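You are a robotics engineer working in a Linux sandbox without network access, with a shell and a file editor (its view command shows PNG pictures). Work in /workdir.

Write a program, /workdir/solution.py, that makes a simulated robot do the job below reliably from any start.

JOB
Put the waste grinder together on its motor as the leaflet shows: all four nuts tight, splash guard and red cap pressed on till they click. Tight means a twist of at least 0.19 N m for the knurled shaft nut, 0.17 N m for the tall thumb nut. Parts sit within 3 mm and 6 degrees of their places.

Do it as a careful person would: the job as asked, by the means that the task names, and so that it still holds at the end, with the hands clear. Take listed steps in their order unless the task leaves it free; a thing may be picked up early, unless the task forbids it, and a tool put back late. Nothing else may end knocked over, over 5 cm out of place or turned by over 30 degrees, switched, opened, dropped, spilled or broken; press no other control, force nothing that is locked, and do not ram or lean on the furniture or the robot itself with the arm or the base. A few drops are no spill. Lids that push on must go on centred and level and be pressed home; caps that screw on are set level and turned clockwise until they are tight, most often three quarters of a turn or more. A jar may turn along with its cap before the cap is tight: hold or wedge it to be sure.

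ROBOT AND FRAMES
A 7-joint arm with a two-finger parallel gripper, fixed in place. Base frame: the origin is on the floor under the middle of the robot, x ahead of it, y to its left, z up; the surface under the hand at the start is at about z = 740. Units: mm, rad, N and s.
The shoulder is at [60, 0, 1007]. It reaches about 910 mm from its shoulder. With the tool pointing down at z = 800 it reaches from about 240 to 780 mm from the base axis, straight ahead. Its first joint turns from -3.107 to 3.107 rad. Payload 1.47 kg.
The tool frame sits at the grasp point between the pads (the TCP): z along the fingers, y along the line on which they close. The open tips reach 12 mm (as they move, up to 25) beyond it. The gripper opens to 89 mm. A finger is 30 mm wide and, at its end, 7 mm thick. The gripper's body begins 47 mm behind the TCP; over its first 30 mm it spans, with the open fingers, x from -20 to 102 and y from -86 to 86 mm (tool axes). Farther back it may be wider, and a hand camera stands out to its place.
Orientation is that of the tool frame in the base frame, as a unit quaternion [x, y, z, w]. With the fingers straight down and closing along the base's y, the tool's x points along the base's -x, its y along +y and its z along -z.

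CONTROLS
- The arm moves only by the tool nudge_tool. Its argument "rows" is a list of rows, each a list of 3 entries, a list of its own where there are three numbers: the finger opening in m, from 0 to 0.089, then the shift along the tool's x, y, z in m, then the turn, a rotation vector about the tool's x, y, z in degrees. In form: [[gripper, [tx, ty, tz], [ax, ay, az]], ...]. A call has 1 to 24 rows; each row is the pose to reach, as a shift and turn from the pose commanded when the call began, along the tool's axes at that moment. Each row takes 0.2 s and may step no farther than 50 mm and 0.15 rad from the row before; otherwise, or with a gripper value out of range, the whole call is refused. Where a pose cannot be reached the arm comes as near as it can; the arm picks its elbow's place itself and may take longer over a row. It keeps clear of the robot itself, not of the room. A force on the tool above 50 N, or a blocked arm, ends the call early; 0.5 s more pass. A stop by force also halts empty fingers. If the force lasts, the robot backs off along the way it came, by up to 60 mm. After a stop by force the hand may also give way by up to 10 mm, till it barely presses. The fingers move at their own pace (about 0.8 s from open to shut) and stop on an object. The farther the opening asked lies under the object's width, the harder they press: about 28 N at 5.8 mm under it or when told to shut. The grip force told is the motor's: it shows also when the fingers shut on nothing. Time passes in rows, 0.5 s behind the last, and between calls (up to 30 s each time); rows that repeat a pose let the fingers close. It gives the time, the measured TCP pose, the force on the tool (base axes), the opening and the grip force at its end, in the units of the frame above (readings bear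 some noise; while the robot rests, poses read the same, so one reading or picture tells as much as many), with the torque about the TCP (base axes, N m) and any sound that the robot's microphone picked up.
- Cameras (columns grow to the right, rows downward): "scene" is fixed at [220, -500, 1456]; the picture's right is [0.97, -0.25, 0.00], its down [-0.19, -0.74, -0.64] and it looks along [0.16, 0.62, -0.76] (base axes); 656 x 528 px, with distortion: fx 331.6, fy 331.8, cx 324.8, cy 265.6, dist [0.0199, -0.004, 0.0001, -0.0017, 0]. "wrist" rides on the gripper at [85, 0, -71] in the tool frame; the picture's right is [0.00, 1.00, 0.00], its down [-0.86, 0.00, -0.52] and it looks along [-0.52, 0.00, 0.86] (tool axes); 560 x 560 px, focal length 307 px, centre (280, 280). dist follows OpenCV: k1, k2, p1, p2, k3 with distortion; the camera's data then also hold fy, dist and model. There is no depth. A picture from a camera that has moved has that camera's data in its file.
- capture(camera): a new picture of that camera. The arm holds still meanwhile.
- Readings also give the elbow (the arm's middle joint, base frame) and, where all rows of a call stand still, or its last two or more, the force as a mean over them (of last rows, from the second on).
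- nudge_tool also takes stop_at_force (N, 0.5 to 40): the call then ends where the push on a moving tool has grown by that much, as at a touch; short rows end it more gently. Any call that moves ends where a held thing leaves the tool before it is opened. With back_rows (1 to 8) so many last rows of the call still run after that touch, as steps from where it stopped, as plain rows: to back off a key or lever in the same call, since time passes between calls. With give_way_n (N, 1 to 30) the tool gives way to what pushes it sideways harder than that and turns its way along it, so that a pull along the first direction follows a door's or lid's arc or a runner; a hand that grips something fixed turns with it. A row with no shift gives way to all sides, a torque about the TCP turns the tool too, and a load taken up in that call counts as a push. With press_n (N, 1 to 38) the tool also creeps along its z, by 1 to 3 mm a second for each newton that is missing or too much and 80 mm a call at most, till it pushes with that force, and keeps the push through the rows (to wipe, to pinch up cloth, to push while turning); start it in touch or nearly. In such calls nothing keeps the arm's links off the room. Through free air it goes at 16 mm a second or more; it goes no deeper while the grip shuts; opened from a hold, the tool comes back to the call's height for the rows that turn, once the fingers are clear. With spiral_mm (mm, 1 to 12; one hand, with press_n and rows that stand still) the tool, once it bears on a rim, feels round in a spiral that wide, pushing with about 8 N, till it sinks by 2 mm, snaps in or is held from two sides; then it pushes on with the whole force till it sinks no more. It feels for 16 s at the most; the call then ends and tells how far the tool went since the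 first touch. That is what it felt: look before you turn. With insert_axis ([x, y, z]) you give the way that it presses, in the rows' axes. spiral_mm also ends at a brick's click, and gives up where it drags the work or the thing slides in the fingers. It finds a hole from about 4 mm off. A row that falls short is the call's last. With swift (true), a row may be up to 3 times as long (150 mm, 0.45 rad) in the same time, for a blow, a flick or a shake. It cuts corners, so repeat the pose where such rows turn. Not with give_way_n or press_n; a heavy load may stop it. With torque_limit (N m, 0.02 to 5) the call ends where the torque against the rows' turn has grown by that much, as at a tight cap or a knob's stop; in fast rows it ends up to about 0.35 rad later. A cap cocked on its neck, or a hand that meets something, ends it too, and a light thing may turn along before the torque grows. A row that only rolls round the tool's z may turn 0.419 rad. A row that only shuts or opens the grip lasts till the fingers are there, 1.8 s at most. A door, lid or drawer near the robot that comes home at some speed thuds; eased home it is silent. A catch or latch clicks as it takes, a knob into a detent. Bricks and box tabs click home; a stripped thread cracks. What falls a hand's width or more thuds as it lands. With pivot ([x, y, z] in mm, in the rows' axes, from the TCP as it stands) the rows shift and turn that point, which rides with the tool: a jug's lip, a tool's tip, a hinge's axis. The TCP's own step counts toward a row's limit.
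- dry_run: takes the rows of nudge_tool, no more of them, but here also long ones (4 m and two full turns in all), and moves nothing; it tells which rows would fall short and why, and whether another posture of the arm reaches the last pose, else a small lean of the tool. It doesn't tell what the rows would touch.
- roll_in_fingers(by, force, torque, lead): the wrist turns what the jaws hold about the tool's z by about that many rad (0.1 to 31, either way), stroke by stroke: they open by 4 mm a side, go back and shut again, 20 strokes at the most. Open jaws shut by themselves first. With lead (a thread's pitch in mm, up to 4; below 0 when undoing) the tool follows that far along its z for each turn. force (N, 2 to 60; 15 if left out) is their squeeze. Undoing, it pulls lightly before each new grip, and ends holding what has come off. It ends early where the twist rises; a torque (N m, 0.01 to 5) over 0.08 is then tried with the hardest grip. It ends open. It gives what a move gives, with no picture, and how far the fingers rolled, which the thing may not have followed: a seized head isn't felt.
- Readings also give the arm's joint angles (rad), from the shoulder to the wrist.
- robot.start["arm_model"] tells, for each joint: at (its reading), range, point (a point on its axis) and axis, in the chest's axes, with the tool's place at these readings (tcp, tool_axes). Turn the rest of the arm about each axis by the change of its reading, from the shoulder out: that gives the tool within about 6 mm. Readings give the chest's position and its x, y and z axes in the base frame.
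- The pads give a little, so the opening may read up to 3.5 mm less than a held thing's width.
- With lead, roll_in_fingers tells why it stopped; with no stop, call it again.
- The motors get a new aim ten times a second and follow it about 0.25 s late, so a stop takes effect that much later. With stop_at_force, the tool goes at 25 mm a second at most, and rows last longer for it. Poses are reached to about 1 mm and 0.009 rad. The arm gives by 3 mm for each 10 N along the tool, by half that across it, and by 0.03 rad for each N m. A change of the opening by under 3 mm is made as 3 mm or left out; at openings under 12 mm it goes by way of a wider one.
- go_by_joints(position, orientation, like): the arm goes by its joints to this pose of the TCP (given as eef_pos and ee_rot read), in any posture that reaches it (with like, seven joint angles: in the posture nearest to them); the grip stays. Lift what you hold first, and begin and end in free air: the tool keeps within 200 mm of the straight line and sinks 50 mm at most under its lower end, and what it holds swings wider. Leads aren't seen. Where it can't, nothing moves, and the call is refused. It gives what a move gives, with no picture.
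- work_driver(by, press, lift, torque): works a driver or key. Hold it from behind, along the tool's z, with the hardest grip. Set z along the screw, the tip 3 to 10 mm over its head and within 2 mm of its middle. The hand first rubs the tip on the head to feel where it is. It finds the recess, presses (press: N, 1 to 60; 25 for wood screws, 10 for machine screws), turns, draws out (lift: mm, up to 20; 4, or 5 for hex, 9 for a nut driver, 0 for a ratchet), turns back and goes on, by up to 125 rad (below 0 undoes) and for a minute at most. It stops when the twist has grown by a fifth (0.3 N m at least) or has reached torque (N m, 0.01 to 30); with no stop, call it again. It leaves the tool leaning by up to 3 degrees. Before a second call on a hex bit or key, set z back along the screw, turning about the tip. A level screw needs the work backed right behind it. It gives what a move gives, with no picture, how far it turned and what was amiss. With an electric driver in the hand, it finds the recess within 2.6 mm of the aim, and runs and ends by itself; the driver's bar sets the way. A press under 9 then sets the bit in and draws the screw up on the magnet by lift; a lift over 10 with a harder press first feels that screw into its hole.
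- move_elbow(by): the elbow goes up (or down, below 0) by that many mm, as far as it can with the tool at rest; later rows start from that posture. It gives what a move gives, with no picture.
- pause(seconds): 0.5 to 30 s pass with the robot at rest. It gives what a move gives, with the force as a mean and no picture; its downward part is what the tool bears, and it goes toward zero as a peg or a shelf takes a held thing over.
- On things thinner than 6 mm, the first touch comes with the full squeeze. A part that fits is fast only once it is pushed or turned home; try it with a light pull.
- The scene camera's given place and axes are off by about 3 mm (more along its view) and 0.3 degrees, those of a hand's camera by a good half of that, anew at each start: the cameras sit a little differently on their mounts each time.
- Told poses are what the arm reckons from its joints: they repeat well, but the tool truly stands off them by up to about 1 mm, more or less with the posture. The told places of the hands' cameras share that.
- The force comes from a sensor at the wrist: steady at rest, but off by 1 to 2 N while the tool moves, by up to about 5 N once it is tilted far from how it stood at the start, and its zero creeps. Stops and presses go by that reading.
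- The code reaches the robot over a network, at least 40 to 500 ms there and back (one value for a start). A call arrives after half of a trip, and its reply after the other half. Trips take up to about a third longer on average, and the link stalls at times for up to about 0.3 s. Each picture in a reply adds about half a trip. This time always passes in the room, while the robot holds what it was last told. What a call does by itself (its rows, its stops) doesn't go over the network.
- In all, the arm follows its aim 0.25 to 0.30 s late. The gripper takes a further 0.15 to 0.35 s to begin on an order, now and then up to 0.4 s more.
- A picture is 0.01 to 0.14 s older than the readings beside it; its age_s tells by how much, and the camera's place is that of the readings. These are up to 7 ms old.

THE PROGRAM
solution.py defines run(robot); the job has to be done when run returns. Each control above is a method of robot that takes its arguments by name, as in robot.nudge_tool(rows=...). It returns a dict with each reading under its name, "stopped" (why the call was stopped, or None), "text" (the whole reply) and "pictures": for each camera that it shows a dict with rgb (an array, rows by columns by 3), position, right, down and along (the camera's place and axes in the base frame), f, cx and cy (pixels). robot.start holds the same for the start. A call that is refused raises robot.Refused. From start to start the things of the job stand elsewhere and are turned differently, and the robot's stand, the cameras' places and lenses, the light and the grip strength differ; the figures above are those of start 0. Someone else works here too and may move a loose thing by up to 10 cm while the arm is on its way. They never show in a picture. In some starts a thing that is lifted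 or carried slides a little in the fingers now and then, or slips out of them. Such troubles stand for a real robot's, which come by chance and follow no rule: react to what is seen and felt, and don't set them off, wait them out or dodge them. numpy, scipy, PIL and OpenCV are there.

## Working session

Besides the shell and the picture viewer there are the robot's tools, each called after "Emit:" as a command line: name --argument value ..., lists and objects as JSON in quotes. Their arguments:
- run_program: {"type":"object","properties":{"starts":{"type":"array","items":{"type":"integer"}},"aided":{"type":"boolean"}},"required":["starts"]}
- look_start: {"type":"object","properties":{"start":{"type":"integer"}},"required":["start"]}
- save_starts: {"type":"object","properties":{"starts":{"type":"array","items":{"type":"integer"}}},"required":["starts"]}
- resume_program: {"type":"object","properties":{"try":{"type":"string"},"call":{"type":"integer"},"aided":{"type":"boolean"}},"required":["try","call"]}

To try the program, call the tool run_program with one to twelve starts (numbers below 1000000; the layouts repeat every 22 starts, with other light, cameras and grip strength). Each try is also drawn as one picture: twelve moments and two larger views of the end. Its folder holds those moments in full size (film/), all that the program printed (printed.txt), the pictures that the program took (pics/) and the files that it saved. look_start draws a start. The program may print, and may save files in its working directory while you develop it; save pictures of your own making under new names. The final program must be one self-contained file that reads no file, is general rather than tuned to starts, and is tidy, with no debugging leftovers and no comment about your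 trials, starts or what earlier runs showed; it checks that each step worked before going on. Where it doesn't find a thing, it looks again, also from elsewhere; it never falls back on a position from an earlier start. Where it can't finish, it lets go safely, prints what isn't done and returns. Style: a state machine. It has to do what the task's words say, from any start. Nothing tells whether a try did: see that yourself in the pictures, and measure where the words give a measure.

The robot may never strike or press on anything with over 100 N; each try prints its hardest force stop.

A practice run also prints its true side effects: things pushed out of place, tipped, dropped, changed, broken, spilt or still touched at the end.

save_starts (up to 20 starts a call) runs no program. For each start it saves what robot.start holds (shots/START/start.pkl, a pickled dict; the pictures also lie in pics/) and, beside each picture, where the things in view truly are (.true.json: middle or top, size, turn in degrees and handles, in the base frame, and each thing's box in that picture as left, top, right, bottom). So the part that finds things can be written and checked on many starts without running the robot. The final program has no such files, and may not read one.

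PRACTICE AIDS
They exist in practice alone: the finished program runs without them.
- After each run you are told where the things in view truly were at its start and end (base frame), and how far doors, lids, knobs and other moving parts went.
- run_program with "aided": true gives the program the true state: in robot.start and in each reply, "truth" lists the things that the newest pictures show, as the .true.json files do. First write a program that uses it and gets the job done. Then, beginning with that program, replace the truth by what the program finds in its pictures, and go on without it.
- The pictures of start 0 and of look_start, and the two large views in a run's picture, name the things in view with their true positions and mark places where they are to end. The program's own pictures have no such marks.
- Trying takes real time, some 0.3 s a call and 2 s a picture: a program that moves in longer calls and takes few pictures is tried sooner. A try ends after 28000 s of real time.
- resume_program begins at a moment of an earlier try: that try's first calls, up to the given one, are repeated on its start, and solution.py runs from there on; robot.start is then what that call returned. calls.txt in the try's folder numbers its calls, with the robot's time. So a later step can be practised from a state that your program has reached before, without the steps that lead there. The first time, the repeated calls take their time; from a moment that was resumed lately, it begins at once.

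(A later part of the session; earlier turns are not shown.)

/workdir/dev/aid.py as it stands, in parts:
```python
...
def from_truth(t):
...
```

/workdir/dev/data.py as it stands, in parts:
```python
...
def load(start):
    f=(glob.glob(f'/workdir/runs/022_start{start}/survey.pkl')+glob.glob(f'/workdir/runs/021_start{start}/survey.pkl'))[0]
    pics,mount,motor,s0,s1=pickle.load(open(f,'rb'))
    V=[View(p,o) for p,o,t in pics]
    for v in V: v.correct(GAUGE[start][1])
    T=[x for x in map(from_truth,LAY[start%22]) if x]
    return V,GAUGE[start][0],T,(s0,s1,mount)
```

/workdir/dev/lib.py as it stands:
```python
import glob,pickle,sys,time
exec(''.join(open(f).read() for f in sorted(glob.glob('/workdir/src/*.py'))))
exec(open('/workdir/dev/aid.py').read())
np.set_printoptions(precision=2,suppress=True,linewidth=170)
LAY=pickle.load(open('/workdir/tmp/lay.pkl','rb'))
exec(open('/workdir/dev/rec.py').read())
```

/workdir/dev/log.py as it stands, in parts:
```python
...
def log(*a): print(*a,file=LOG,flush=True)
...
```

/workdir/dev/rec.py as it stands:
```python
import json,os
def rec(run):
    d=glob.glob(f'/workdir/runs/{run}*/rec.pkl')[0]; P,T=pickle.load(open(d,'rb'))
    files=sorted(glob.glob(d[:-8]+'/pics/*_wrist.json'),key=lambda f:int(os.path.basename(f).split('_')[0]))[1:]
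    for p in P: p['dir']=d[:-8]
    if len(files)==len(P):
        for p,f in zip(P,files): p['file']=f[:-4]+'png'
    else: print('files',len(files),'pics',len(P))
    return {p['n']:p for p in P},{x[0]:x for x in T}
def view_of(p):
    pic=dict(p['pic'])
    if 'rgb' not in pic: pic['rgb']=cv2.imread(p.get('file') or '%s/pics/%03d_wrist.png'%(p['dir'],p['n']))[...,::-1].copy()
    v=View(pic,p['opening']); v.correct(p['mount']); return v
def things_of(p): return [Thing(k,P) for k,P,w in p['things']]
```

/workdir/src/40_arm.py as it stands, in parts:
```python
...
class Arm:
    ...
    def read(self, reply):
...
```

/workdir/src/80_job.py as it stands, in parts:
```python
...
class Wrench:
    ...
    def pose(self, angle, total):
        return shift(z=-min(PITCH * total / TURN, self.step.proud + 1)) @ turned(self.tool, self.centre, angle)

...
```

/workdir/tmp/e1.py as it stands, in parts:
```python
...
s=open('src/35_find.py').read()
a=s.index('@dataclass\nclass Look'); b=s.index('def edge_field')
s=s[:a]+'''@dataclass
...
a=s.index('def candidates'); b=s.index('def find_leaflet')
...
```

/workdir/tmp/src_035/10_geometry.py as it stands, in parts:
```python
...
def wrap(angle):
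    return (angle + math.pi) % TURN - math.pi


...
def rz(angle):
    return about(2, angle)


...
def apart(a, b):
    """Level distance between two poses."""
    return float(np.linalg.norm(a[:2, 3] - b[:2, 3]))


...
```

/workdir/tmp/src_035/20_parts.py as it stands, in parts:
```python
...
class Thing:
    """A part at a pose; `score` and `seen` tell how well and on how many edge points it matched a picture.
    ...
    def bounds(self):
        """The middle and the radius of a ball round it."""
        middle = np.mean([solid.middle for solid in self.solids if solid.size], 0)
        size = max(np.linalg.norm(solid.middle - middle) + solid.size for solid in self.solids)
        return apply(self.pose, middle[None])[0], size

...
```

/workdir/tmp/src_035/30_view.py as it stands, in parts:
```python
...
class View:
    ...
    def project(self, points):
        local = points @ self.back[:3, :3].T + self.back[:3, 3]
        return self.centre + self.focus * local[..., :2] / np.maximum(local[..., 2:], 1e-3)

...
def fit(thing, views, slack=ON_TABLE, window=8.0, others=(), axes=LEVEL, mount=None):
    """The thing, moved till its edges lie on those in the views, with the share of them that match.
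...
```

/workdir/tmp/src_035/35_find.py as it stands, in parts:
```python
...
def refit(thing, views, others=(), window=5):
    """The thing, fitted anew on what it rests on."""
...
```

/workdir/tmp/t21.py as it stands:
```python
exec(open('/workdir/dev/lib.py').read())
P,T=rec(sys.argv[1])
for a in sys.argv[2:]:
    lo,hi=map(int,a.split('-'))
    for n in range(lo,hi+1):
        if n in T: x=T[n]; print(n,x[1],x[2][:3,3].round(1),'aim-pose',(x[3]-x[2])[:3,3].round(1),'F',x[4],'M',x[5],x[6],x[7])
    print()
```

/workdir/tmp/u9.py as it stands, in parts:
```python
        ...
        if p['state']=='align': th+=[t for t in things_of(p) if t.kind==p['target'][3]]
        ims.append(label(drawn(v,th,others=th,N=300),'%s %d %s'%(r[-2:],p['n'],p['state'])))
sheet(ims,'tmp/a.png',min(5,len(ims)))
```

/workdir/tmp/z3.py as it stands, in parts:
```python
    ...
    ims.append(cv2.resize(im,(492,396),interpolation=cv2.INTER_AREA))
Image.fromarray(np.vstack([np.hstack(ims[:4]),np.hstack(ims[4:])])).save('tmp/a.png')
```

```bash
cd /workdir && cat src/30_view.py src/35_find.py
```

```text
# ---------------------------------------------------------------- pictures

CAMERA = np.array([[0, -0.856, -0.517, 85.0], [1, 0, 0, 0], [0, -0.517, 0.856, -70.3], [0, 0, 0, 1]])
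RAY_STEPS = np.r_[0.6, 1.3, 2:20:1.5, 20:170:4.0]


def knuckle_angle(opening):
    """How far the links that carry the fingers are swung out."""
    return math.asin((opening / 2 - 9) / 55)


def tip_reach(opening):
    """How far the fingertips stand beyond the TCP; they swing out as the fingers close."""
    return 55 * math.cos(knuckle_angle(opening)) - 29.7


def in_sight(points, solids, eye):
    """Which points the solids don't hide from `eye`."""
    rays = points[:, None] + unit(eye - points)[:, None] * RAY_STEPS[:, None]
    return np.all([solid.distance(rays).min(1) > -0.001 for solid in solids], 0)


def outline(solids, eye):
    """Points and tangents of the edges that show from `eye`."""
    points, tangents = map(np.vstack, zip(*(solid.edges(eye) for solid in solids)))
    shown = in_sight(points, solids, eye)
    return points[shown], tangents[shown]


class View:
    """A picture of the wrist camera, with the camera's pose."""

    def __init__(self, picture, opening):
        self.rgb = picture["rgb"]
        self.focus, self.centre = picture["f"], np.array([picture["cx"], picture["cy"]])
        self.told = shift(*picture["position"])
        axes = np.array([picture["right"], picture["down"], picture["along"]])
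        self.told[:3, :3] = Rotation.from_matrix(axes.T).as_matrix()
        self.smooth = cv2.GaussianBlur(self.rgb.astype(np.float32), (0, 0), 0.7)
        self.free = self.beside_fingers(opening)
        self.correct(np.eye(4))

    def correct(self, mount):
        """Sets how the camera truly sits, against where it is said to sit."""
        self.pose = self.told @ mount
        self.back, self.eye = inv(self.pose), self.pose[:3, 3]

    @cached_property
    def field(self):
        return cv2.GaussianBlur(edge_field(self.smooth, self.free), (0, 0), 1.0)

    def beside_fingers(self, opening):
        free = np.ones(self.rgb.shape[:2], np.uint8)
        free[505:] = 0
        blocks = [(15, 0, 6.5, 18, 0), (15, 0, 13, 45, 16), (18, 2, 20, 62, 40), (18, 0, 55, 85, 58)]
        for side in (1, -1):
            for half, inner, outer, far, near in blocks:
                corners = np.array([[x, side * (opening / 2 + y), tip_reach(opening) - z]
                                    for x in (half, -half) for y in (inner, outer) for z in (far, near)])
                local = apply(inv(CAMERA), corners)
                pixels = self.centre + self.focus * local[:, :2] / local[:, 2:]
                cv2.fillConvexPoly(free, cv2.convexHull(pixels.astype(np.int32)), 0)
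        return cv2.erode(free, np.ones((13, 13), np.uint8), borderValue=0)

    def beside(self, things, level):
        """The pixels in which neither the fingers nor the things hide what lies at a level over the table."""
        free = self.free.copy()
        for thing in things:
            for solid in thing.solids:
                points = apply(thing.pose, solid.edges(solid.middle)[0])
                if points[:, 2].max() > TABLE + min(level - 2, 12) and apply(self.back, points)[:, 2].min() > 10:
                    cv2.fillConvexPoly(free, cv2.convexHull(self.project(points).astype(np.int32)), 0)
        return free

    def project(self, points):
        local = points @ self.back[:3, :3].T + self.back[:3, 3]
        return self.centre + self.focus * local[..., :2] / np.maximum(local[..., 2:], 1e-3)

    def on_plane(self, pixels, z):
        """Where the pixels' rays meet the level plane at height z."""
        pixels = np.asarray(pixels, float)
        rays = np.concatenate([(pixels - self.centre) / self.focus, np.ones(pixels.shape[:-1] + (1,))], -1)
        rays = rays @ self.pose[:3, :3].T
        return self.eye + rays * (z - self.eye[2]) / np.minimum(rays[..., 2:], -1e-3)

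    @staticmethod
    def sample(image, pixels):
        pixels = np.clip(pixels, -9, 9999).astype(np.float32)
        grid = pixels.reshape(len(pixels), -1, 2)
        values = cv2.remap(image, grid[..., 0], grid[..., 1], cv2.INTER_LINEAR)
        return values.reshape(pixels.shape[:-1] + image.shape[2:])

    def colour(self, points):
        """The logarithm of the middling colour at the points, or None if few of them show."""
        pixels = self.project(points)
        pixels = pixels[self.sample(self.free, pixels) > 0]
        return np.log(np.median(self.sample(self.smooth, pixels), 0) + 3) if len(pixels) > 4 else None

    def match(self, points, tangents, window):
        """The nearest clear edge across each model edge: its pixel, its normal and its weight."""
        pixels = self.project(points)
        along = unit(self.project(points + 0.1 * tangents) - pixels)
        normals = along[:, ::-1] * [-1, 1]
        steps = np.arange(-window - 1.5, window + 1.6, 0.5)
        probes = pixels[:, None] + normals[:, None] * steps[:, None]
        shade = sum(self.sample(self.smooth, probes + along[:, None] * k) for k in (-1.5, 0, 1.5)) / 3
        slope = np.linalg.norm(shade[:, 2:] - shade[:, :-2], axis=2) / (shade[:, 1:-1].mean(2) + 25)
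        left, middle, right, steps = slope[:, :-2], slope[:, 1:-1], slope[:, 2:], steps[2:-2]
        merit = np.sqrt(middle) * (middle >= left) * (middle > right) * np.exp(-0.5 * (steps / (0.6 * window)) ** 2)
        best = np.arange(len(points)), merit.argmax(1)
        left, middle, right = left[best], middle[best], right[best]
        offset = steps[best[1]] + np.clip(0.25 * (left - right) / np.minimum(left - 2 * middle + right, -1e-6), -1, 1)
        weights = np.clip((middle - 0.02) / 0.08, 0, 1) * (merit[best] > 0)
        return pixels + normals * offset[:, None], normals, weights

    def edges_of(self, thing, others=()):
        """The thing's edges that this picture can show, in its own frame."""
        if not self.sample(self.free, self.project(thing.skin)).any():
            return np.zeros((2, 0, 3))
        points, tangents = outline(thing.solids, apply(inv(thing.pose), self.eye[None])[0])
        placed = apply(thing.pose, points)
        shown = self.sample(self.free, self.project(placed)) > 0
        middle, size = thing.bounds
        for other in others:
            centre, radius = other.bounds
            if np.linalg.norm(np.cross(centre - middle, unit(self.eye - middle))) > radius + size or not shown.any():
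                continue
            back = inv(other.pose)
            shown[shown] = in_sight(apply(back, placed[shown]), other.solids, apply(back, self.eye[None])[0])
        return points[shown], tangents[shown]


# ---------------------------------------------------------------- fitting models to pictures

LEVEL = np.eye(4)
ON_TABLE = (30, 30, 0.03, 1e-4, 1e-4, 0.5)
MOUNT_SLACK = (1.5, 1.5, 1.5, 0.004, 0.004, 0.004)


def fit(thing, views, slack=ON_TABLE, window=8.0, others=(), axes=LEVEL, mount=None):
    """The thing, moved till its edges lie on those in the views, with the share of them that match.

    `slack` tells how far it may shift along and turn about `axes`. With `mount`, the camera's seat is
    fitted as well, in place.
    """
    if thing.kind in ROUND and not thing.lying and axes is LEVEL:
        slack = (*slack[:5], 1e-4)
    frame = axes.copy()
    frame[:3, 3] = thing.bounds[0]
    prior = np.r_[slack, MOUNT_SLACK if mount is not None else [1e-6] * 6] ** -2.0 * 0.3
    moved, seat = replace(thing, score=0.0, seen=0), np.zeros(6) if mount is None else untwist(mount)
    total, edges = np.r_[np.zeros(6), seat], []
    for k, width in enumerate(np.r_[np.geomspace(window, 1.5, 6), 1.5]):
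        for view in views if mount is not None else ():
            view.correct(mount)
        if k in (0, 3):
            edges = [(view, *view.edges_of(moved, others)) for view in views]
            edges = [each for each in edges if len(each[1]) > 5]
        if not edges:
            return moved
        slopes, misses, weights = map(np.concatenate, zip(*(misfit(*each, moved.pose, frame, width) for each in edges)))
        step = np.zeros(12)
        for _ in range(4):
            trust = weights / (1 + ((misses + slopes @ step) / (0.3 * width)) ** 2)
            step = -np.linalg.solve(slopes.T @ (slopes * trust[:, None]) + np.diag(prior),
                                    slopes.T @ (trust * misses) + prior * total)
        total += step
        moved.pose = frame @ twist(total[:6]) @ inv(frame) @ thing.pose
        if mount is not None:
            mount[:] = twist(total[6:])
    moved.score = float(np.mean(weights * np.exp(-0.5 * (misses / 0.8) ** 2)))
    moved.seen = len(weights)
    return moved


def misfit(view, points, tangents, pose, frame, window):
    """How each edge point's miss changes with the thing's and the camera's pose; the misses; their weights."""
    points = apply(pose, points)
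    found, normals, weights = view.match(points, tangents @ pose[:3, :3].T, window)
    local = apply(view.back, points)
    depth = np.maximum(local[:, 2:], 1.0)
    pull = np.c_[normals, -(normals * local[:, :2]).sum(1, keepdims=True) / depth] * view.focus / depth
    turned = pull @ view.pose[:3, :3].T @ frame[:3, :3]
    slopes = np.c_[turned, np.cross(apply(inv(frame), points), turned), -pull, -np.cross(local, pull)]
    return slopes, ((view.project(points) - found) * normals).sum(1), weights


# ---------------------------------------------------------------- finding things

ABOVE = np.array([0, 0, 1e4])
FOUND, GONE = 0.43, 0.24


def hoop(radius, z):
    return np.c_[radius * np.cos(circle(12)), radius * np.sin(circle(12)), np.full(12, z)]


@dataclass
class Look:
    """What marks a kind at a `rest`: its edges within `depth` of `level`, tried in `yaws`, then all its edges in `spins`.

    Each of its `paints` pairs points on it with limits for their lightness, redness and yellowness against the table.
    A match counts from `score` on.
    """
    kind: str
    level: float
    paints: list
    yaws: tuple = (0.0,)
    spins: tuple = (0.0,)
    rest: np.ndarray = field(default_factory=lambda: np.eye(4))
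    depth: float = 0.5
    score: float = FOUND


def on_its_side(kind, paint):
    tube = SOLIDS[kind][0]
    return Look(kind, tube.radius, [(hoop(tube.radius - 4, tube.high / 2), paint)], circle(24)[:12],
                rest=tipped(kind, TURN / 4), depth=16, score=0.5)


STEEL = (-9, 9), (-0.3, 0.03), (-0.35, 0.03)
SLATE = (-9, 0.2), (-0.3, -0.04), (-0.4, -0.05)
BLACK = (-9, -0.25), (-0.25, 0.15), (-0.35, 0.12)
WHITE = (0.03, 9), (-0.25, 0.05), (-0.3, 0.05)
BRASS = (-9, 9), (-0.2, 0.4), (0.15, 9)
WOOD = (-1, 0.5), (0.02, 0.3), (0.04, 0.4)
BLUE = (-9, 9), (-9, -0.25), (-9, -0.28)
RED = (-9, 9), (0.27, 9), (-0.3, 0.25)
NUT_PAINTS = [(np.linspace([0, 0, 4], [0, 0, 28], 12), BRASS), (hoop(5, 47), BLACK)]
LOOKS = {look.kind: look for look in [
    Look("motor", RIM, [], spins=circle(240)),
    Look("hopper", 81.5, [(hoop(52, 48), SLATE)], spins=circle(180)),
    Look("plate", 4, [(hoop(22, 4), STEEL)], spins=circle(90)[:45]),
    Look("ring", 40, [], score=0.31),
    Look("guard", 14.7, [(hoop(34, 14.7), BLACK)]),
    Look("holder", 8.5, [(hoop(14, 8.5) * [4, 1, 1], WOOD)], circle(90)[:45]),
    Look("thumb nut", 11, NUT_PAINTS, circle(32), rest=LYING, depth=16, score=0.5),
    Look("seal", 9, [(hoop(10.5, 9), BLUE)]),
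    Look("cap", 18.6, [(hoop(6, 18.6), RED)]),
    Look("shaft nut", 16, [(hoop(8.5, 16), BLACK)]),
    Look("spacer", 10, [(hoop(8.6, 10), WHITE)]),
    Look("lug", 11, [(np.vstack([hoop(6, 11), np.linspace([7, 0, 11], [14, 0, 11], 6)]), BRASS)], circle(20)),
]}
ROLLERS = {"seal": BLUE, "cap": RED, "shaft nut": BLACK, "spacer": WHITE}
# The radii of a ring in the mouth or chamfer that only the underside has, and of one on the flat round it.
MOUTHS = {"cap": (6.0, 9.5), "shaft nut": (5.2, 6.8), "lug": (5.2, 6.8)}
UNDECIDED = 0.115
FALLEN = [
    Look("thumb nut", 53.6, [(np.linspace([0, 0, 2], [0, 0, 14], 12), BRASS), (hoop(8, 53.6), BLACK)], score=0.5),
    Look("thumb nut", 13.6, [(hoop(3, 8), BRASS), (hoop(10, 44), BLACK)], rest=tipped("thumb nut", math.pi), score=0.5),
    *[on_its_side(kind, paint) for kind, paint in ROLLERS.items()],
]


def edge_field(image, valid):
    """Each pixel's edge as the cosine and sine of twice its direction, scaled by its clearness."""
    gx, gy = cv2.Sobel(image, -1, 1, 0) / 8, cv2.Sobel(image, -1, 0, 1) / 8
    field = np.dstack([(gy * gy - gx * gx).sum(2), -2 * (gx * gy).sum(2)])
    size = np.linalg.norm(field, axis=2) + 1e-6
    clear = np.clip((np.sqrt(size) / (image.mean(2) + 25) - 0.015) / 0.06, 0, 1) * valid
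    return field * (clear / size)[..., None].astype(np.float32)


def doubled(directions):
    x, y = np.moveaxis(unit(directions), -1, 0)
    return np.stack([x * x - y * y, 2 * x * y], -1)


def stencil(look, yaw, grain):
    """A kernel that answers the look's edges in a plan view."""
    pose = rz(yaw) @ look.rest
    solids = [solid for solid in SOLIDS[look.kind] if len(look.spins) == 1 or not solid.middle[:2].any()]
    points, tangents = outline(solids, apply(inv(pose), ABOVE[None])[0])
    points, tangents = apply(pose, points), tangents @ pose[:3, :3].T
    keep = (np.abs(points[:, 2] - look.level) < look.depth) & (np.abs(tangents[:, 2]) < 0.8)
    cells = np.round(points[keep, :2] / grain).astype(int)
    half = np.abs(cells).max()
    kernel = np.zeros((2 * half + 1, 2 * half + 1, 2), np.float32)
    np.add.at(kernel, (cells[:, 1] + half, cells[:, 0] + half), doubled(tangents[keep, :2]) / keep.sum())
    return kernel


def seeds(views, look, middle, reach, others=()):
    """Poses within `reach` of `middle` at which the look's stencil answers most in the merged views, best first."""
    grain = max((views[0].eye[2] - TABLE - look.level) / views[0].focus, 0.9) * (1.4 if look.kind == "holder" else 1)
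    steps = np.arange(-reach - 70, reach + 70, grain)
    plane = np.stack(np.broadcast_arrays(*np.meshgrid(middle[0] + steps, middle[1] + steps), TABLE + look.level), -1)
    fields, counts = 0, 0
    for view in views:
        pixels = view.project(plane)
        valid = view.sample(view.beside(others, look.level), pixels) > 0
        fields, counts = fields + edge_field(view.sample(view.smooth, pixels), valid), counts + valid
    merged = (fields / (counts + 0.3)[..., None]).astype(np.float32)
    best, yaws = np.zeros((2, len(steps), len(steps)), np.float32)
    for yaw in look.yaws:
        kernel = stencil(look, yaw, grain)
        answer = sum(cv2.filter2D(merged[..., k], -1, kernel[..., k]) for k in (0, 1))
        best, yaws = np.maximum(best, answer), np.where(answer > best, yaw, yaws)
    best *= np.abs(plane[..., :2] - middle[:2]).max(-1) < reach
    rows, columns = np.nonzero((best > 0.15) & (best >= cv2.dilate(best, np.ones((11, 11)))))
    for _, i, j in sorted(zip(best[rows, columns], rows, columns), reverse=True)[:300]:
        yield shift(*plane[i, j, :2], TABLE) @ rz(yaws[i, j]) @ look.rest


def likeliest(views, kind, poses, eye=ABOVE):
    """Of many poses, the one at which the kind's edges, as they show from `eye`, lie best on those in the views."""
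    points, tangents = outline(SOLIDS[kind], eye)
    answers = np.zeros(len(poses))
    for first in range(0, len(poses), 500):
        some = slice(first, first + 500)
        starts, ends = apply(poses[some], points), apply(poses[some], points + 0.1 * tangents)
        for view in views:
            pixels = view.project(starts)
            answers[some] += (view.sample(view.field, pixels) * doubled(view.project(ends) - pixels)).sum((1, 2))
    return poses[answers.argmax()]


def painted(thing, views, paints):
    """Whether the thing has these colours in a good share of the views that show it."""
    middle, size = thing.bounds
    around = hoop(size + 8, TABLE) + middle * [1, 1, 0]
    for points, limits in paints:
        pairs = [(view.colour(apply(thing.pose, points)), view.colour(around)) for view in views]
        ratios = [own - table for own, table in pairs if own is not None and table is not None]
        low, high = np.transpose(limits)
        votes = [np.all((low < tint) & (tint < high)) for tint in (np.r_[r.mean(), -np.diff(r)] for r in ratios)]
        if not votes or np.mean(votes) < 0.3:
            return False
    return True


def fit_lying(thing, views, others=()):
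    """A thumb nut that lies flat, with one end on another thing, or tipped onto its head."""
    def merit(nut):
        gap = min([other.distance(nut.skin).min() for other in others], default=np.inf)
        possible = nut is fits[0] or nut.leaning and (gap < 3 or tilt_of(nut.pose) > 1.75)
        return nut.score + possible + 0.06 * (nut is fits[0]) - 0.2 * (gap < -3)

    middle = (thing.pose @ shift(z=27))[:2, 3]
    axes, fits = rz(thing.heading), []
    for tilt in np.radians([82, 70, 96, 110]):
        guess = Thing(thing.kind, shift(*middle) @ axes @ ry(tilt) @ shift(z=-27)).grounded()
        fits.append(fit(guess, views, (20, 20, 1, 1e-4, 0.1, 0.3) if fits else ON_TABLE, 5, others, axes))
    return max(fits, key=merit)


def respin(thing, views, others):
    """The thing, fitted at the turn about its axis that suits the views best."""
    pose = likeliest(views, thing.kind, thing.pose @ rz(np.radians(np.arange(-90, 90, 2))))
    return fit(Thing(thing.kind, pose), views, window=3, others=others)


def refit(thing, views, others=(), window=5):
    """The thing, fitted anew on what it rests on."""
    if thing.reclining:
        return fit_lying(thing, views, others)
    turns = circle(4) if thing.kind == "lug" and not thing.lying else [0]
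    fits = [fit(Thing(thing.kind, thing.pose @ rz(turn)), views, window=window, others=others) for turn in turns]
    if thing.kind in ("motor", "plate", "hopper"):
        fits.append(respin(fits[0], views, others))
    return max(fits, key=lambda each: each.score)


def fit_around(thing, views, others, reach):
    """The thing, fitted from where it was and from places round that."""
    poses = [thing.pose, *shift(*hoop(reach, 0)[::2].T) @ thing.pose]
    return max((refit(Thing(thing.kind, pose), views, others, 8) for pose in poses), key=lambda each: each.score)


def fit_rest(thing, views, others):
    """A part that has dropped or tipped, the way that it has come to rest."""
    fits = [fit_around(thing, views, others, 6)]
    if thing.kind in ROLLERS:
        foot = shift(*thing.bounds[0][:2], TABLE)
        sides = foot @ rz(thing.heading + circle(16)[np.r_[-3:5]]) @ tipped(thing.kind, TURN / 4)
        fits += [refit(Thing(thing.kind, pose), views, others, 8) for pose in (foot, *sides)]
    seen = max(fits, key=lambda each: each.score)
    if seen.kind not in MOUTHS or seen.kind == "lug" and seen.lying:
        return seen
    return max(seen, seen.upended(), key=lambda end: mouth_shade(end, views))


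def mouth_shade(thing, views):
    """How much darker the underside is in its mouth than round it; undecided if no view shows that face."""
    shades = []
    for view in views:
        pixels = view.project(apply(thing.pose, np.vstack([hoop(radius, 0) for radius in MOUTHS[thing.kind]])))
        if unit(apply(inv(thing.pose), view.eye[None])[0])[2] < -0.3 and view.sample(view.free, pixels).all():
            inner, outer = np.log(view.sample(view.smooth, pixels).mean(1) + 3).reshape(2, -1)
            shades.append(np.mean(outer - inner))
    return np.mean(shades or [UNDECIDED])


def candidates(views, look, middle, reach, count, others=(), allowed=lambda thing: True):
    """The things that match at the look's best seeds that have its colours."""
    def likely(thing):
        return allowed(thing) and painted(thing, views, look.paints)

    found = []
    for thing in islice(filter(likely, (Thing(look.kind, pose) for pose in seeds(views, look, middle, reach, others))), count):
        if len(look.spins) > 1:
            pose = fit(thing, views, (9, 9, 0.03, 1e-4, 1e-4, 1e-4), 3, others).pose
            thing.pose = likeliest(views, look.kind, pose @ rz(look.spins))
        found.append(refit(thing, views, others, 3))
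    return [thing for thing in found if thing.score > look.score]


def find_leaflet(views, bench):
    x, y, yaw = (each.ravel() for each in np.meshgrid(
        np.arange(160, 270, 4.0), np.arange(-170, 130, 4.0), np.radians(np.arange(-7, 7.1, 1))))
    pose = likeliest(views, "leaflet", bench @ shift(x, y) @ rz(yaw), np.array([-1e4, 0, 1e4]))
    return fit(Thing("leaflet", pose), views, window=4)


def gauge_motor(views, rough):
    """The motor and the camera's seat on the hand, from views all round it."""
    rims = [pose for view in views for pose in islice(seeds([view], LOOKS["motor"], rough[:3, 3], 25), 1)]
    centred = shift(*np.mean([pose - rough for pose in rims or [rough]], 0)[:3, 3]) @ rough
    fits = []
    for turn in EARS:
        motor, mount = Thing("motor", centred @ rz(turn)), np.eye(4)
        for window in (12, 6, 3):
            motor = fit(motor, views, window=window, mount=mount)
        fits.append((motor, mount))
    return max(fits, key=lambda each: each[0].score)
```

```bash
cd /workdir && cat > tmp/z6.py <<'EOF'
# crops round the lugs in recorded pictures: RUN n n n
exec(open('/workdir/dev/lib.py').read())
from PIL import Image
ims=[]
for arg in sys.argv[1:]:
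    r,ns=arg.split(':'); P,T=rec(r)
    for n in map(int,ns.split(',')):
        n=min(P,key=lambda k:abs(k-n)); p=P[n]; v=view_of(p)
        c=p['target'][2][:3,3] if p['target'] and p['state'] in('check','align') else p['target'][1][:3,3] if p['target'] else None
        if c is None: c=np.array([t['centre'] for t in p['truth'] if 'lug' in t['name']][-1],float)
        u=v.project(c[None]+[0,0,5])[0]; h=int(max(24,30*v.focus/np.linalg.norm(v.eye-c)))
        im=np.pad(v.rgb,((200,200),(200,200),(0,0)))[int(u[1])-h+200:int(u[1])+h+200,int(u[0])-h+200:int(u[0])+h+200]
        im=cv2.resize(im,(240,240),interpolation=cv2.INTER_CUBIC); cv2.putText(im,'%s %d %s'%(r[-3:],n,p['state']),(3,14),0,.45,(255,0,0),1); ims.append(im)
while len(ims)%7: ims.append(0*ims[0])
Image.fromarray(np.vstack([np.hstack(ims[k:k+7]) for k in range(0,len(ims),7)])).save('tmp/a.png')
EOF
python3 tmp/z6.py 035_start114:122,131,136,142,156,162,172,183,189,196,201,205 035_start119:279,289,294,300; python3 tmp/t21.py 035_start114 123-135 172-182 | cut -c1-150; python3 tmp/t21.py 035_start119 300-305 | cut -c1-150
```

```text
123 240.8 [376.1 383.7 782.2] aim-pose [-1.6  0.8 20.1] F [-0.3 -0.2  0.3] M [ 0.05 -0.04 -0.01] 29.7 0.0
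124 242.1 [376.3 384.1 767.2] aim-pose [ 0.1 -0.3 15.1] F [-0.5 -0.1  0.2] M [ 0.03 -0.07 -0.01] 29.7 0.0
125 243.3 [376.3 384.1 767.3] aim-pose [ 0.1 -0.3  0. ] F [-0.7 -0.2  0.2] M [ 0.03 -0.09 -0.01] 16.1 27.8
126 244.7 [376.5 383.6 797.2] aim-pose [ -0.1   0.2 -29.9] F [-0.2 -0.3 -0.1] M [ 0.05 -0.04 -0.02] 16.1 27.8
127 245.5 [393.5 375.5 797.7] aim-pose [-17.1   8.3  -0.4] F [-0.8 -0.2 -0.2] M [ 0.04 -0.12 -0.01] 16.1 27.9
128 247.4 [393.7 375.3 945.1] aim-pose [  -0.3   -0.5 -147.8] F [-0.3  0.  -0.2] M [ 0.01 -0.05 -0.02] 16.1 27.9
129 249.6 [492.  282.7 946.1] aim-pose [-98.6  92.1  -0.8] F [-0.6  0.2 -0.3] M [-0.03 -0.1  -0.01] 16.1 28.3
130 251.5 [492.  282.5 914.4] aim-pose [-0.3  0.4 30.9] F [-0.5  0.1  0. ] M [ 0.   -0.09 -0.02] 16.1 27.6
132 252.8 [491.4 282.1 914.8] aim-pose [ 0.3  0.8 -0.5] F [-0.5 -0.1  0. ] M [ 0.03 -0.08 -0.02] 16.1 28.0
133 254.9 [491.6 282.9 890.7] aim-pose [-0.6 -0.6 23.6] F [-0.6 -0.2  1.2] M [ 0.01 -0.08 -0.02] 16.1 27.7
134 256.2 [491.  282.  890.4] aim-pose [0.6 0.9 0.3] F [-0.7  0.2  0.3] M [-0.02 -0.11 -0.02] 25.9 0.1
135 257.3 [491.3 282.3 925.8] aim-pose [  0.3   0.6 -35.1] F [-0.1  0.3 -0.1] M [-0.02 -0.03 -0.02] 25.9 0.1

173 327.3 [496.4 216.6 913.7] aim-pose [-1.5 -0.1  0.5] F [-0.4 -0.1 -0.2] M [ 0.03 -0.06 -0.01] 16.1 28.6
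174 328.9 [496.5 216.7 903.5] aim-pose [-1.   0.2 10.6] F [-0.4  0.   1.1] M [-0.01 -0.13 -0.02] 16.1 27.9
175 330.0 [496.1 217.  902.4] aim-pose [ 0.4 -0.3  1.1] F [ 0.1 -0.6  1.3] M [ 0.04 -0.03 -0.01] 16.1 28.8
176 331.1 [496.5 216.6 901.2] aim-pose [-0.4  0.4  1.2] F [-0.6 -0.2  1.4] M [ 0.01 -0.07 -0.02] 16.1 27.7
177 332.2 [496.8 216.2 900.6] aim-pose [-0.3  0.4  0.6] F [-0.5 -0.3  1.4] M [-0.01 -0.05 -0.01] 16.1 27.9
178 337.2 [496.1 216.9 894.9] aim-pose [ 0.7 -0.7  5.7] F [-0.5 -0.8  0.7] M [ 0.   -0.08 -0.02] 16.1 28.1
179 338.1 [495.9 217.1 895.7] aim-pose [ 0.2 -0.2 -0.8] F [-0.5  0.   0. ] M [ 0.   -0.08 -0.02] 16.1 27.9
180 339.3 [496.7 215.7 892.8] aim-pose [-0.6  1.2  3.1] F [ 0.  -2.7  1.8] M [-0.02 -0.08 -0.02] 16.1 28.2
181 340.6 [496.6 217.6 892.8] aim-pose [ 0.1 -1.9  0. ] F [-0.8  0.1 -0.1] M [ 0.   -0.13 -0.02] 25.9 0.0
182 341.7 [495.8 217.1 927.5] aim-pose [  0.9  -1.4 -34.7] F [-0.7 -0.1 -0.2] M [ 0.01 -0.1  -0.02] 25.9 0.1

301 501.7 [372.3 467.3 907.2] aim-pose [ 0.3 -1.4 20. ] F [ 0.  -0.4  0.3] M [0.04 0.01 0.  ] 30.0 0.0
302 502.9 [372.  466.9 892.1] aim-pose [ 0.1  0.1 15.1] F [ 0.4 -0.2  0.1] M [0.03 0.06 0.01] 30.0 0.0
303 504.1 [372.2 467.1 892.3] aim-pose [-0.1 -0.1 -0.1] F [ 0.1 -0.2  0.2] M [0.03 0.02 0.01] 16.0 27.7
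304 505.4 [372.1 467.1 946.2] aim-pose [ -0.   -0.1 -54. ] F [ 0.1 -0.3 -0.1] M [ 0.05  0.01 -0.01] 0.0 22.7
305 506.6 [372.1 467.1 946. ] aim-pose [0.  0.  0.2] F [ 0.1 -0.3 -0.1] M [ 0.04  0.02 -0.01] 9.9 0.0
```

View /workdir/tmp/a.png

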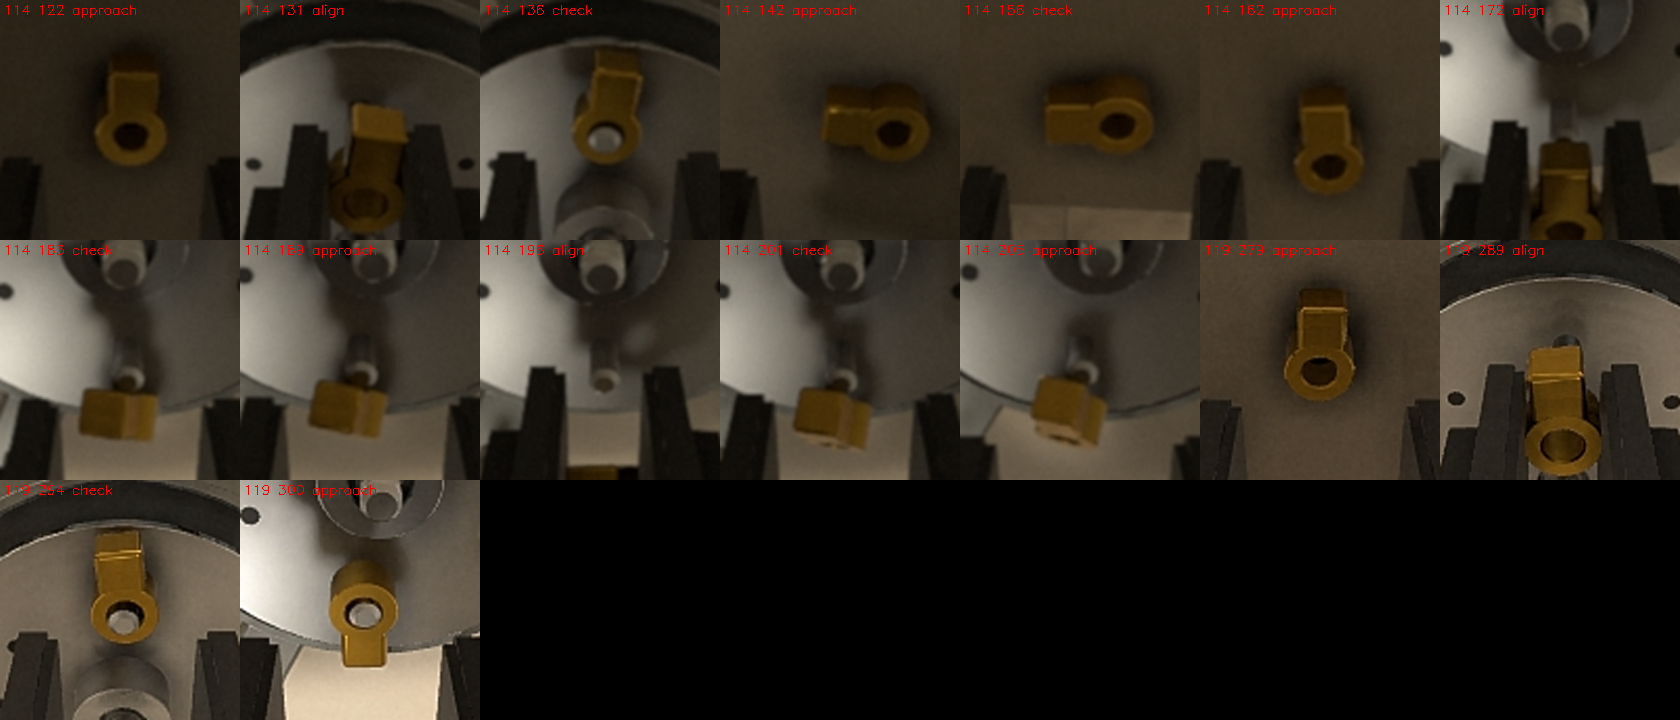

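```bash
cd /workdir && cat dev/aid.py | head -50; cat > tmp/z7.py <<'EOF'
# dataset of close lug pictures
exec(open('/workdir/dev/lib.py').read())
D=[]
for d in sorted(glob.glob('runs/03[1345]_start*')+glob.glob('runs/029_start*')):
    if not os.path.exists(d+'/rec.pkl'): continue
    r=os.path.basename(d)
    try: P,T=rec(r)
    except Exception as e: print(r,e); continue
    ns=sorted(P)
    for k,n in enumerate(ns):
        p=P[n]
        if not p.get('target') or p['target'][0]!='lug' or p['state'] not in('approach','check'): continue
        if p['state']=='approach' and not(P[ns[k-1]]['state']=='approach' and n-ns[k-1]<4): continue
        D.append((r,n,p))
pickle.dump(D,open('tmp/lugs.pkl','wb')); print(len(D)); print([t for t in D[5][2]['truth'] if 'lug' in t['name']])
EOF
python3 tmp/z7.py
```

```text
NAMES={'grinder motor':'motor','shaft seal':'seal','shaft spacer':'spacer','spinning plate':'plate','swivel lug':'lug','knurled shaft nut':'shaft nut','grind ring':'ring','grinder hopper':'hopper','tall thumb nut':'thumb nut','splash guard':'guard','inlet cap':'cap','nut holder':'holder'}
def from_truth(t):
    k=NAMES.get(t['name'])
    if not k: return None
    yaw=math.radians(t['yaw']); P=shift(t['centre'][0],t['centre'][1],t['foot_top_z'][0] if k!='thumb nut' else t['centre'][2])
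    if k=='motor': P=P@rz(yaw+TURN/4)@shift(-14.5)
    elif k=='hopper': P=P@rz(yaw+TURN/4)@shift(-7.5)
    elif k=='lug': P=P@rz(yaw)@shift(-4.5)
    elif k=='thumb nut': P=P@rz(yaw)@ry(math.radians(t['tilt']))@shift(0,0,-26.8)
    else: P=P@rz(yaw)
    return Thing(k,P)
def drawn(view,things,size=None,N=280,others=(),focus=None):
    uv=[view.project(apply(t.pose,view.edges_of(t,[o for o in others if o is not t])[0])) for t in things]
    allp=np.vstack(uv+[np.zeros((0,2))])
    if size=='all' or not len(allp): c=np.array([280,280]);h=280
    else: c=(allp.max(0)+allp.min(0))/2; h=size or (allp.max(0)-allp.min(0)).max()/2+12
    s=N/2/h; A=np.array([[s,0,N/2-c[0]*s],[0,s,N/2-c[1]*s]])
    im=cv2.warpAffine(view.rgb[...,::-1].copy(),A,(N,N),flags=cv2.INTER_CUBIC); im=(255*(im/255.)**.7).astype(np.uint8)
    for k,U in enumerate(uv):
        for p in U: cv2.circle(im,tuple(map(int,(A@[*p,1])*16)),10,[(0,255,0),(255,0,255),(0,255,255),(255,255,0)][k%4],-1,cv2.LINE_AA,4)
    return im
def sheet(ims,out,cols=5):
    ims=list(ims)
    while len(ims)%cols: ims.append(ims[0]*0)
    cv2.imwrite(out,np.vstack([np.hstack(ims[i:i+cols]) for i in range(0,len(ims),cols)]))
def label(im,s):
    cv2.putText(im,s,(3,13),0,.42,(0,0,0),3); cv2.putText(im,s,(3,13),0,.42,(0,255,255),1); return im
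262
[{'name': 'swivel lug', 'centre': [494.0, 187.0, 870.0], 'size': [25.0, 16.0, 11.0], 'yaw': 99.0, 'tilt': 0, 'foot_top_z': [865.0, 876.0]}, {'name': 'swivel lug', 'centre': [499.0, -61.0, 746.0], 'size': [25.0, 16.0, 11.0], 'yaw': -167.0, 'tilt': 0, 'foot_top_z': [740.0, 751.0]}]
```

```bash
cd /workdir && cat > tmp/z8.py <<'EOF'
exec(open('/workdir/dev/lib.py').read())
D=pickle.load(open('tmp/lugs.pkl','rb'))
def case(r,n,p):
    guess=Thing('lug',(p['target'][1] if p['state']=='approach' else p['target'][2]).copy())
    if guess.overturned: return None
    others=[t for t in things_of(p) if not(t.kind=='lug' and apart(t.pose,guess.pose)<1e-3)]
    L=[t for t in p['truth'] or [] if 'lug' in t['name']]
    if not L: return None
    t=min(L,key=lambda t:np.linalg.norm(guess.bounds[0]-t['centre']))
    if t['tilt']>3 or np.linalg.norm(guess.bounds[0]-t['centre'])>12: return None
    return view_of(p),guess,others,from_truth(t)
def err(f,t): return np.linalg.norm((f.pose-t.pose)[:2,3]),math.degrees(wrap(f.heading-t.heading))
if __name__=='__main__':
  E={'approach':[],'check':[]}
  for r,n,p in D:
    c=case(r,n,p)
    if not c: continue
    v,g,O,t=c
    f=refit(g,[v],O,8) if p['state']=='approach' else fit(g,[v],(2,2,.03,1e-4,1e-4,.15),6,O)
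    b=fit(t,[v],window=2,others=O)
    e=err(f,t); eb=err(b,t); E[p['state']].append((*e,f.score,*eb,b.score))
    if e[0]>1.8 or abs(e[1])>(8 if p['state']=='approach' else 3) or f.score<.5 or b.score>f.score+.05: print(r,n,p['state'],'guess %.1f %.0f | fit %.1f %.1f s%.2f | from truth %.1f %.1f s%.2f'%(*err(g,t),*e,f.score,*eb,b.score),'dark %d'%v.smooth[200:400,200:360].mean())
  for k,e in E.items(): e=np.array(e); print(k,len(e),np.median(np.abs(e),0),np.percentile(np.abs(e),95,0))
EOF
python3 tmp/z8.py
```

```text
029_start59 182 check guess 1.1 3 | fit 1.8 3.2 s0.72 | from truth 1.8 -3.5 s0.67 dark 76
029_start64 134 check guess 1.2 -4 | fit 0.7 -5.1 s0.62 | from truth 0.7 -5.0 s0.61 dark 62
031_start61 193 approach guess 3.5 0 | fit 1.8 -1.9 s0.69 | from truth 1.9 -1.9 s0.69 dark 63
031_start61 212 check guess 5.1 31 | fit 4.5 24.3 s0.37 | from truth 0.9 1.5 s0.67 dark 39
031_start61 218 approach guess 4.5 24 | fit 4.8 18.9 s0.39 | from truth 0.7 3.0 s0.61 dark 73
031_start71 189 approach guess 0.8 -0 | fit 1.2 -1.0 s0.59 | from truth 0.4 0.3 s0.73 dark 69
031_start71 201 check guess 1.4 -2 | fit 1.5 0.4 s0.56 | from truth 1.0 -0.0 s0.69 dark 65
033_start100 163 check guess 0.4 -2 | fit 0.3 -4.5 s0.77 | from truth 0.3 -0.1 s0.85 dark 114
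033_start103 184 check guess 0.6 3 | fit 0.9 3.9 s0.67 | from truth 0.9 3.8 s0.67 dark 66
033_start88 266 approach guess 1.4 2 | fit 2.1 -0.9 s0.70 | from truth 2.0 -1.1 s0.70 dark 58
033_start88 280 check guess 1.8 -1 | fit 1.9 -0.0 s0.71 | from truth 1.8 2.6 s0.65 dark 52
033_start88 286 approach guess 1.5 0 | fit 2.1 0.5 s0.66 | from truth 2.1 0.6 s0.66 dark 38
033_start94 114 check guess 1.2 7 | fit 1.1 3.2 s0.64 | from truth 0.7 2.4 s0.62 dark 61
035_start109 184 approach guess 1.0 3 | fit 0.8 2.9 s0.58 | from truth 0.8 -3.8 s0.66 dark 52
035_start109 196 check guess 2.4 3 | fit 1.3 3.7 s0.66 | from truth 1.2 4.0 s0.66 dark 67
035_start114 136 check guess 0.8 8 | fit 0.9 11.6 s0.43 | from truth 0.8 -1.5 s0.60 dark 50
035_start114 142 approach guess 12.2 -171 | fit 12.2 179.8 s0.28 | from truth 0.7 2.4 s0.62 dark 38
035_start114 156 check guess 8.5 -180 | fit 8.9 174.8 s0.41 | from truth 1.0 2.8 s0.57 dark 48
035_start114 162 approach guess 8.9 175 | fit 9.5 176.3 s0.38 | from truth 1.1 1.7 s0.59 dark 40
035_start117 122 check guess 1.8 2 | fit 2.1 1.0 s0.62 | from truth 1.9 0.9 s0.61 dark 54
approach 134 [0.72 0.73 0.7  0.66 0.74 0.7 ] [1.61 3.35 0.79 1.48 3.14 0.78]
check 118 [0.77 0.77 0.71 0.73 0.83 0.7 ] [1.57 3.72 0.78 1.46 3.24 0.78]
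```

```bash
cd /workdir && cat > tmp/z9.py <<'EOF'
exec(open('/workdir/tmp/z8.py').read().split("if __name__")[0])
import copy
def chroma(v,k=1.0,c=12):
    w=copy.copy(v); s=v.smooth+c; y=np.log(s[...,:2].mean(2)/s[...,2]); w.smooth=np.dstack([80*np.exp(k*(y-.5))]*3).astype(np.float32); return w
def multi(g,V,O,turns):
    return max((fit(Thing('lug',g.pose@rz(a)),V,window=4,others=O) for a in turns),key=lambda f:f.score)
E={}
for r,n,p in D:
    if p['state']!='check': continue
    c=case(r,n,p)
    if not c: continue
    v,g,O,t=c
    if abs(err(g,t)[1])>90: continue
    on='plate' if g.pose[2,3]>800 else 'table'
    if on!='plate': continue
    f=multi(g,[v],O,np.linspace(-.6,.6,13)); w=chroma(v)
    R=dict(goal=g,old=fit(g,[v],(2,2,.03,1e-4,1e-4,.15),6,O),multi=f,chroma=fit(f,[w],window=3,others=O),both=fit(f,[v,w],window=3,others=O),cm=multi(g,[w],O,np.linspace(-.6,.6,7)))
    for k,x in R.items(): E.setdefault(k,[]).append((*err(x,t),x.score))
for k,e in E.items(): e=np.array(e); a=np.abs(e[:,1]); print(k,len(e),'pos %.2f'%np.median(e[:,0]),'yaw mean %.2f rms %.2f'%(e[:,1].mean(),np.sqrt(np.mean(a**2))),np.sort(a)[-10:],'score',np.percentile(e[:,2],[0,5,50]))
EOF
python3 tmp/z9.py; tail -5 runs/035_start117/printed.txt | cut -c1-300; ls runs/035_start117
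```

```text
goal 105 pos 0.79 yaw mean 0.09 rms 2.81 [6.33 6.38 6.6  6.61 6.65 6.89 7.96 8.11 8.45 9.02] score [1. 1. 1.]
old 105 pos 0.77 yaw mean -0.05 rms 1.51 [ 1.75  1.76  1.82  1.84  1.94  1.98  2.07  2.54  3.2  11.59] score [0.43 0.62 0.72]
multi 105 pos 0.74 yaw mean -0.59 rms 2.88 [ 1.66  1.74  1.75  1.77  1.82  1.86  1.91  2.81  3.4  27.81] score [0.61 0.63 0.72]
chroma 105 pos 1.19 yaw mean -0.67 rms 3.17 [ 2.99  3.14  3.24  3.25  3.6   4.08  4.13  4.59  4.98 27.18] score [0.45 0.51 0.58]
both 105 pos 0.79 yaw mean -0.58 rms 2.87 [ 1.6   1.78  1.81  1.87  1.95  2.07  2.34  2.36  2.98 27.59] score [0.52 0.54 0.61]
cm 105 pos 1.13 yaw mean -0.68 rms 1.82 [3.1  3.2  3.22 3.24 3.32 3.51 3.72 4.35 4.44 5.25] score [0.5  0.52 0.59]
Trouble: the thumb nut does not go onto its seat
Trouble: the thumb nut does not go onto its seat
The grinder is together.
calls.txt
film
film.png
log.txt
pics
printed.txt
rec.pkl
sheet.png
solution.py
```

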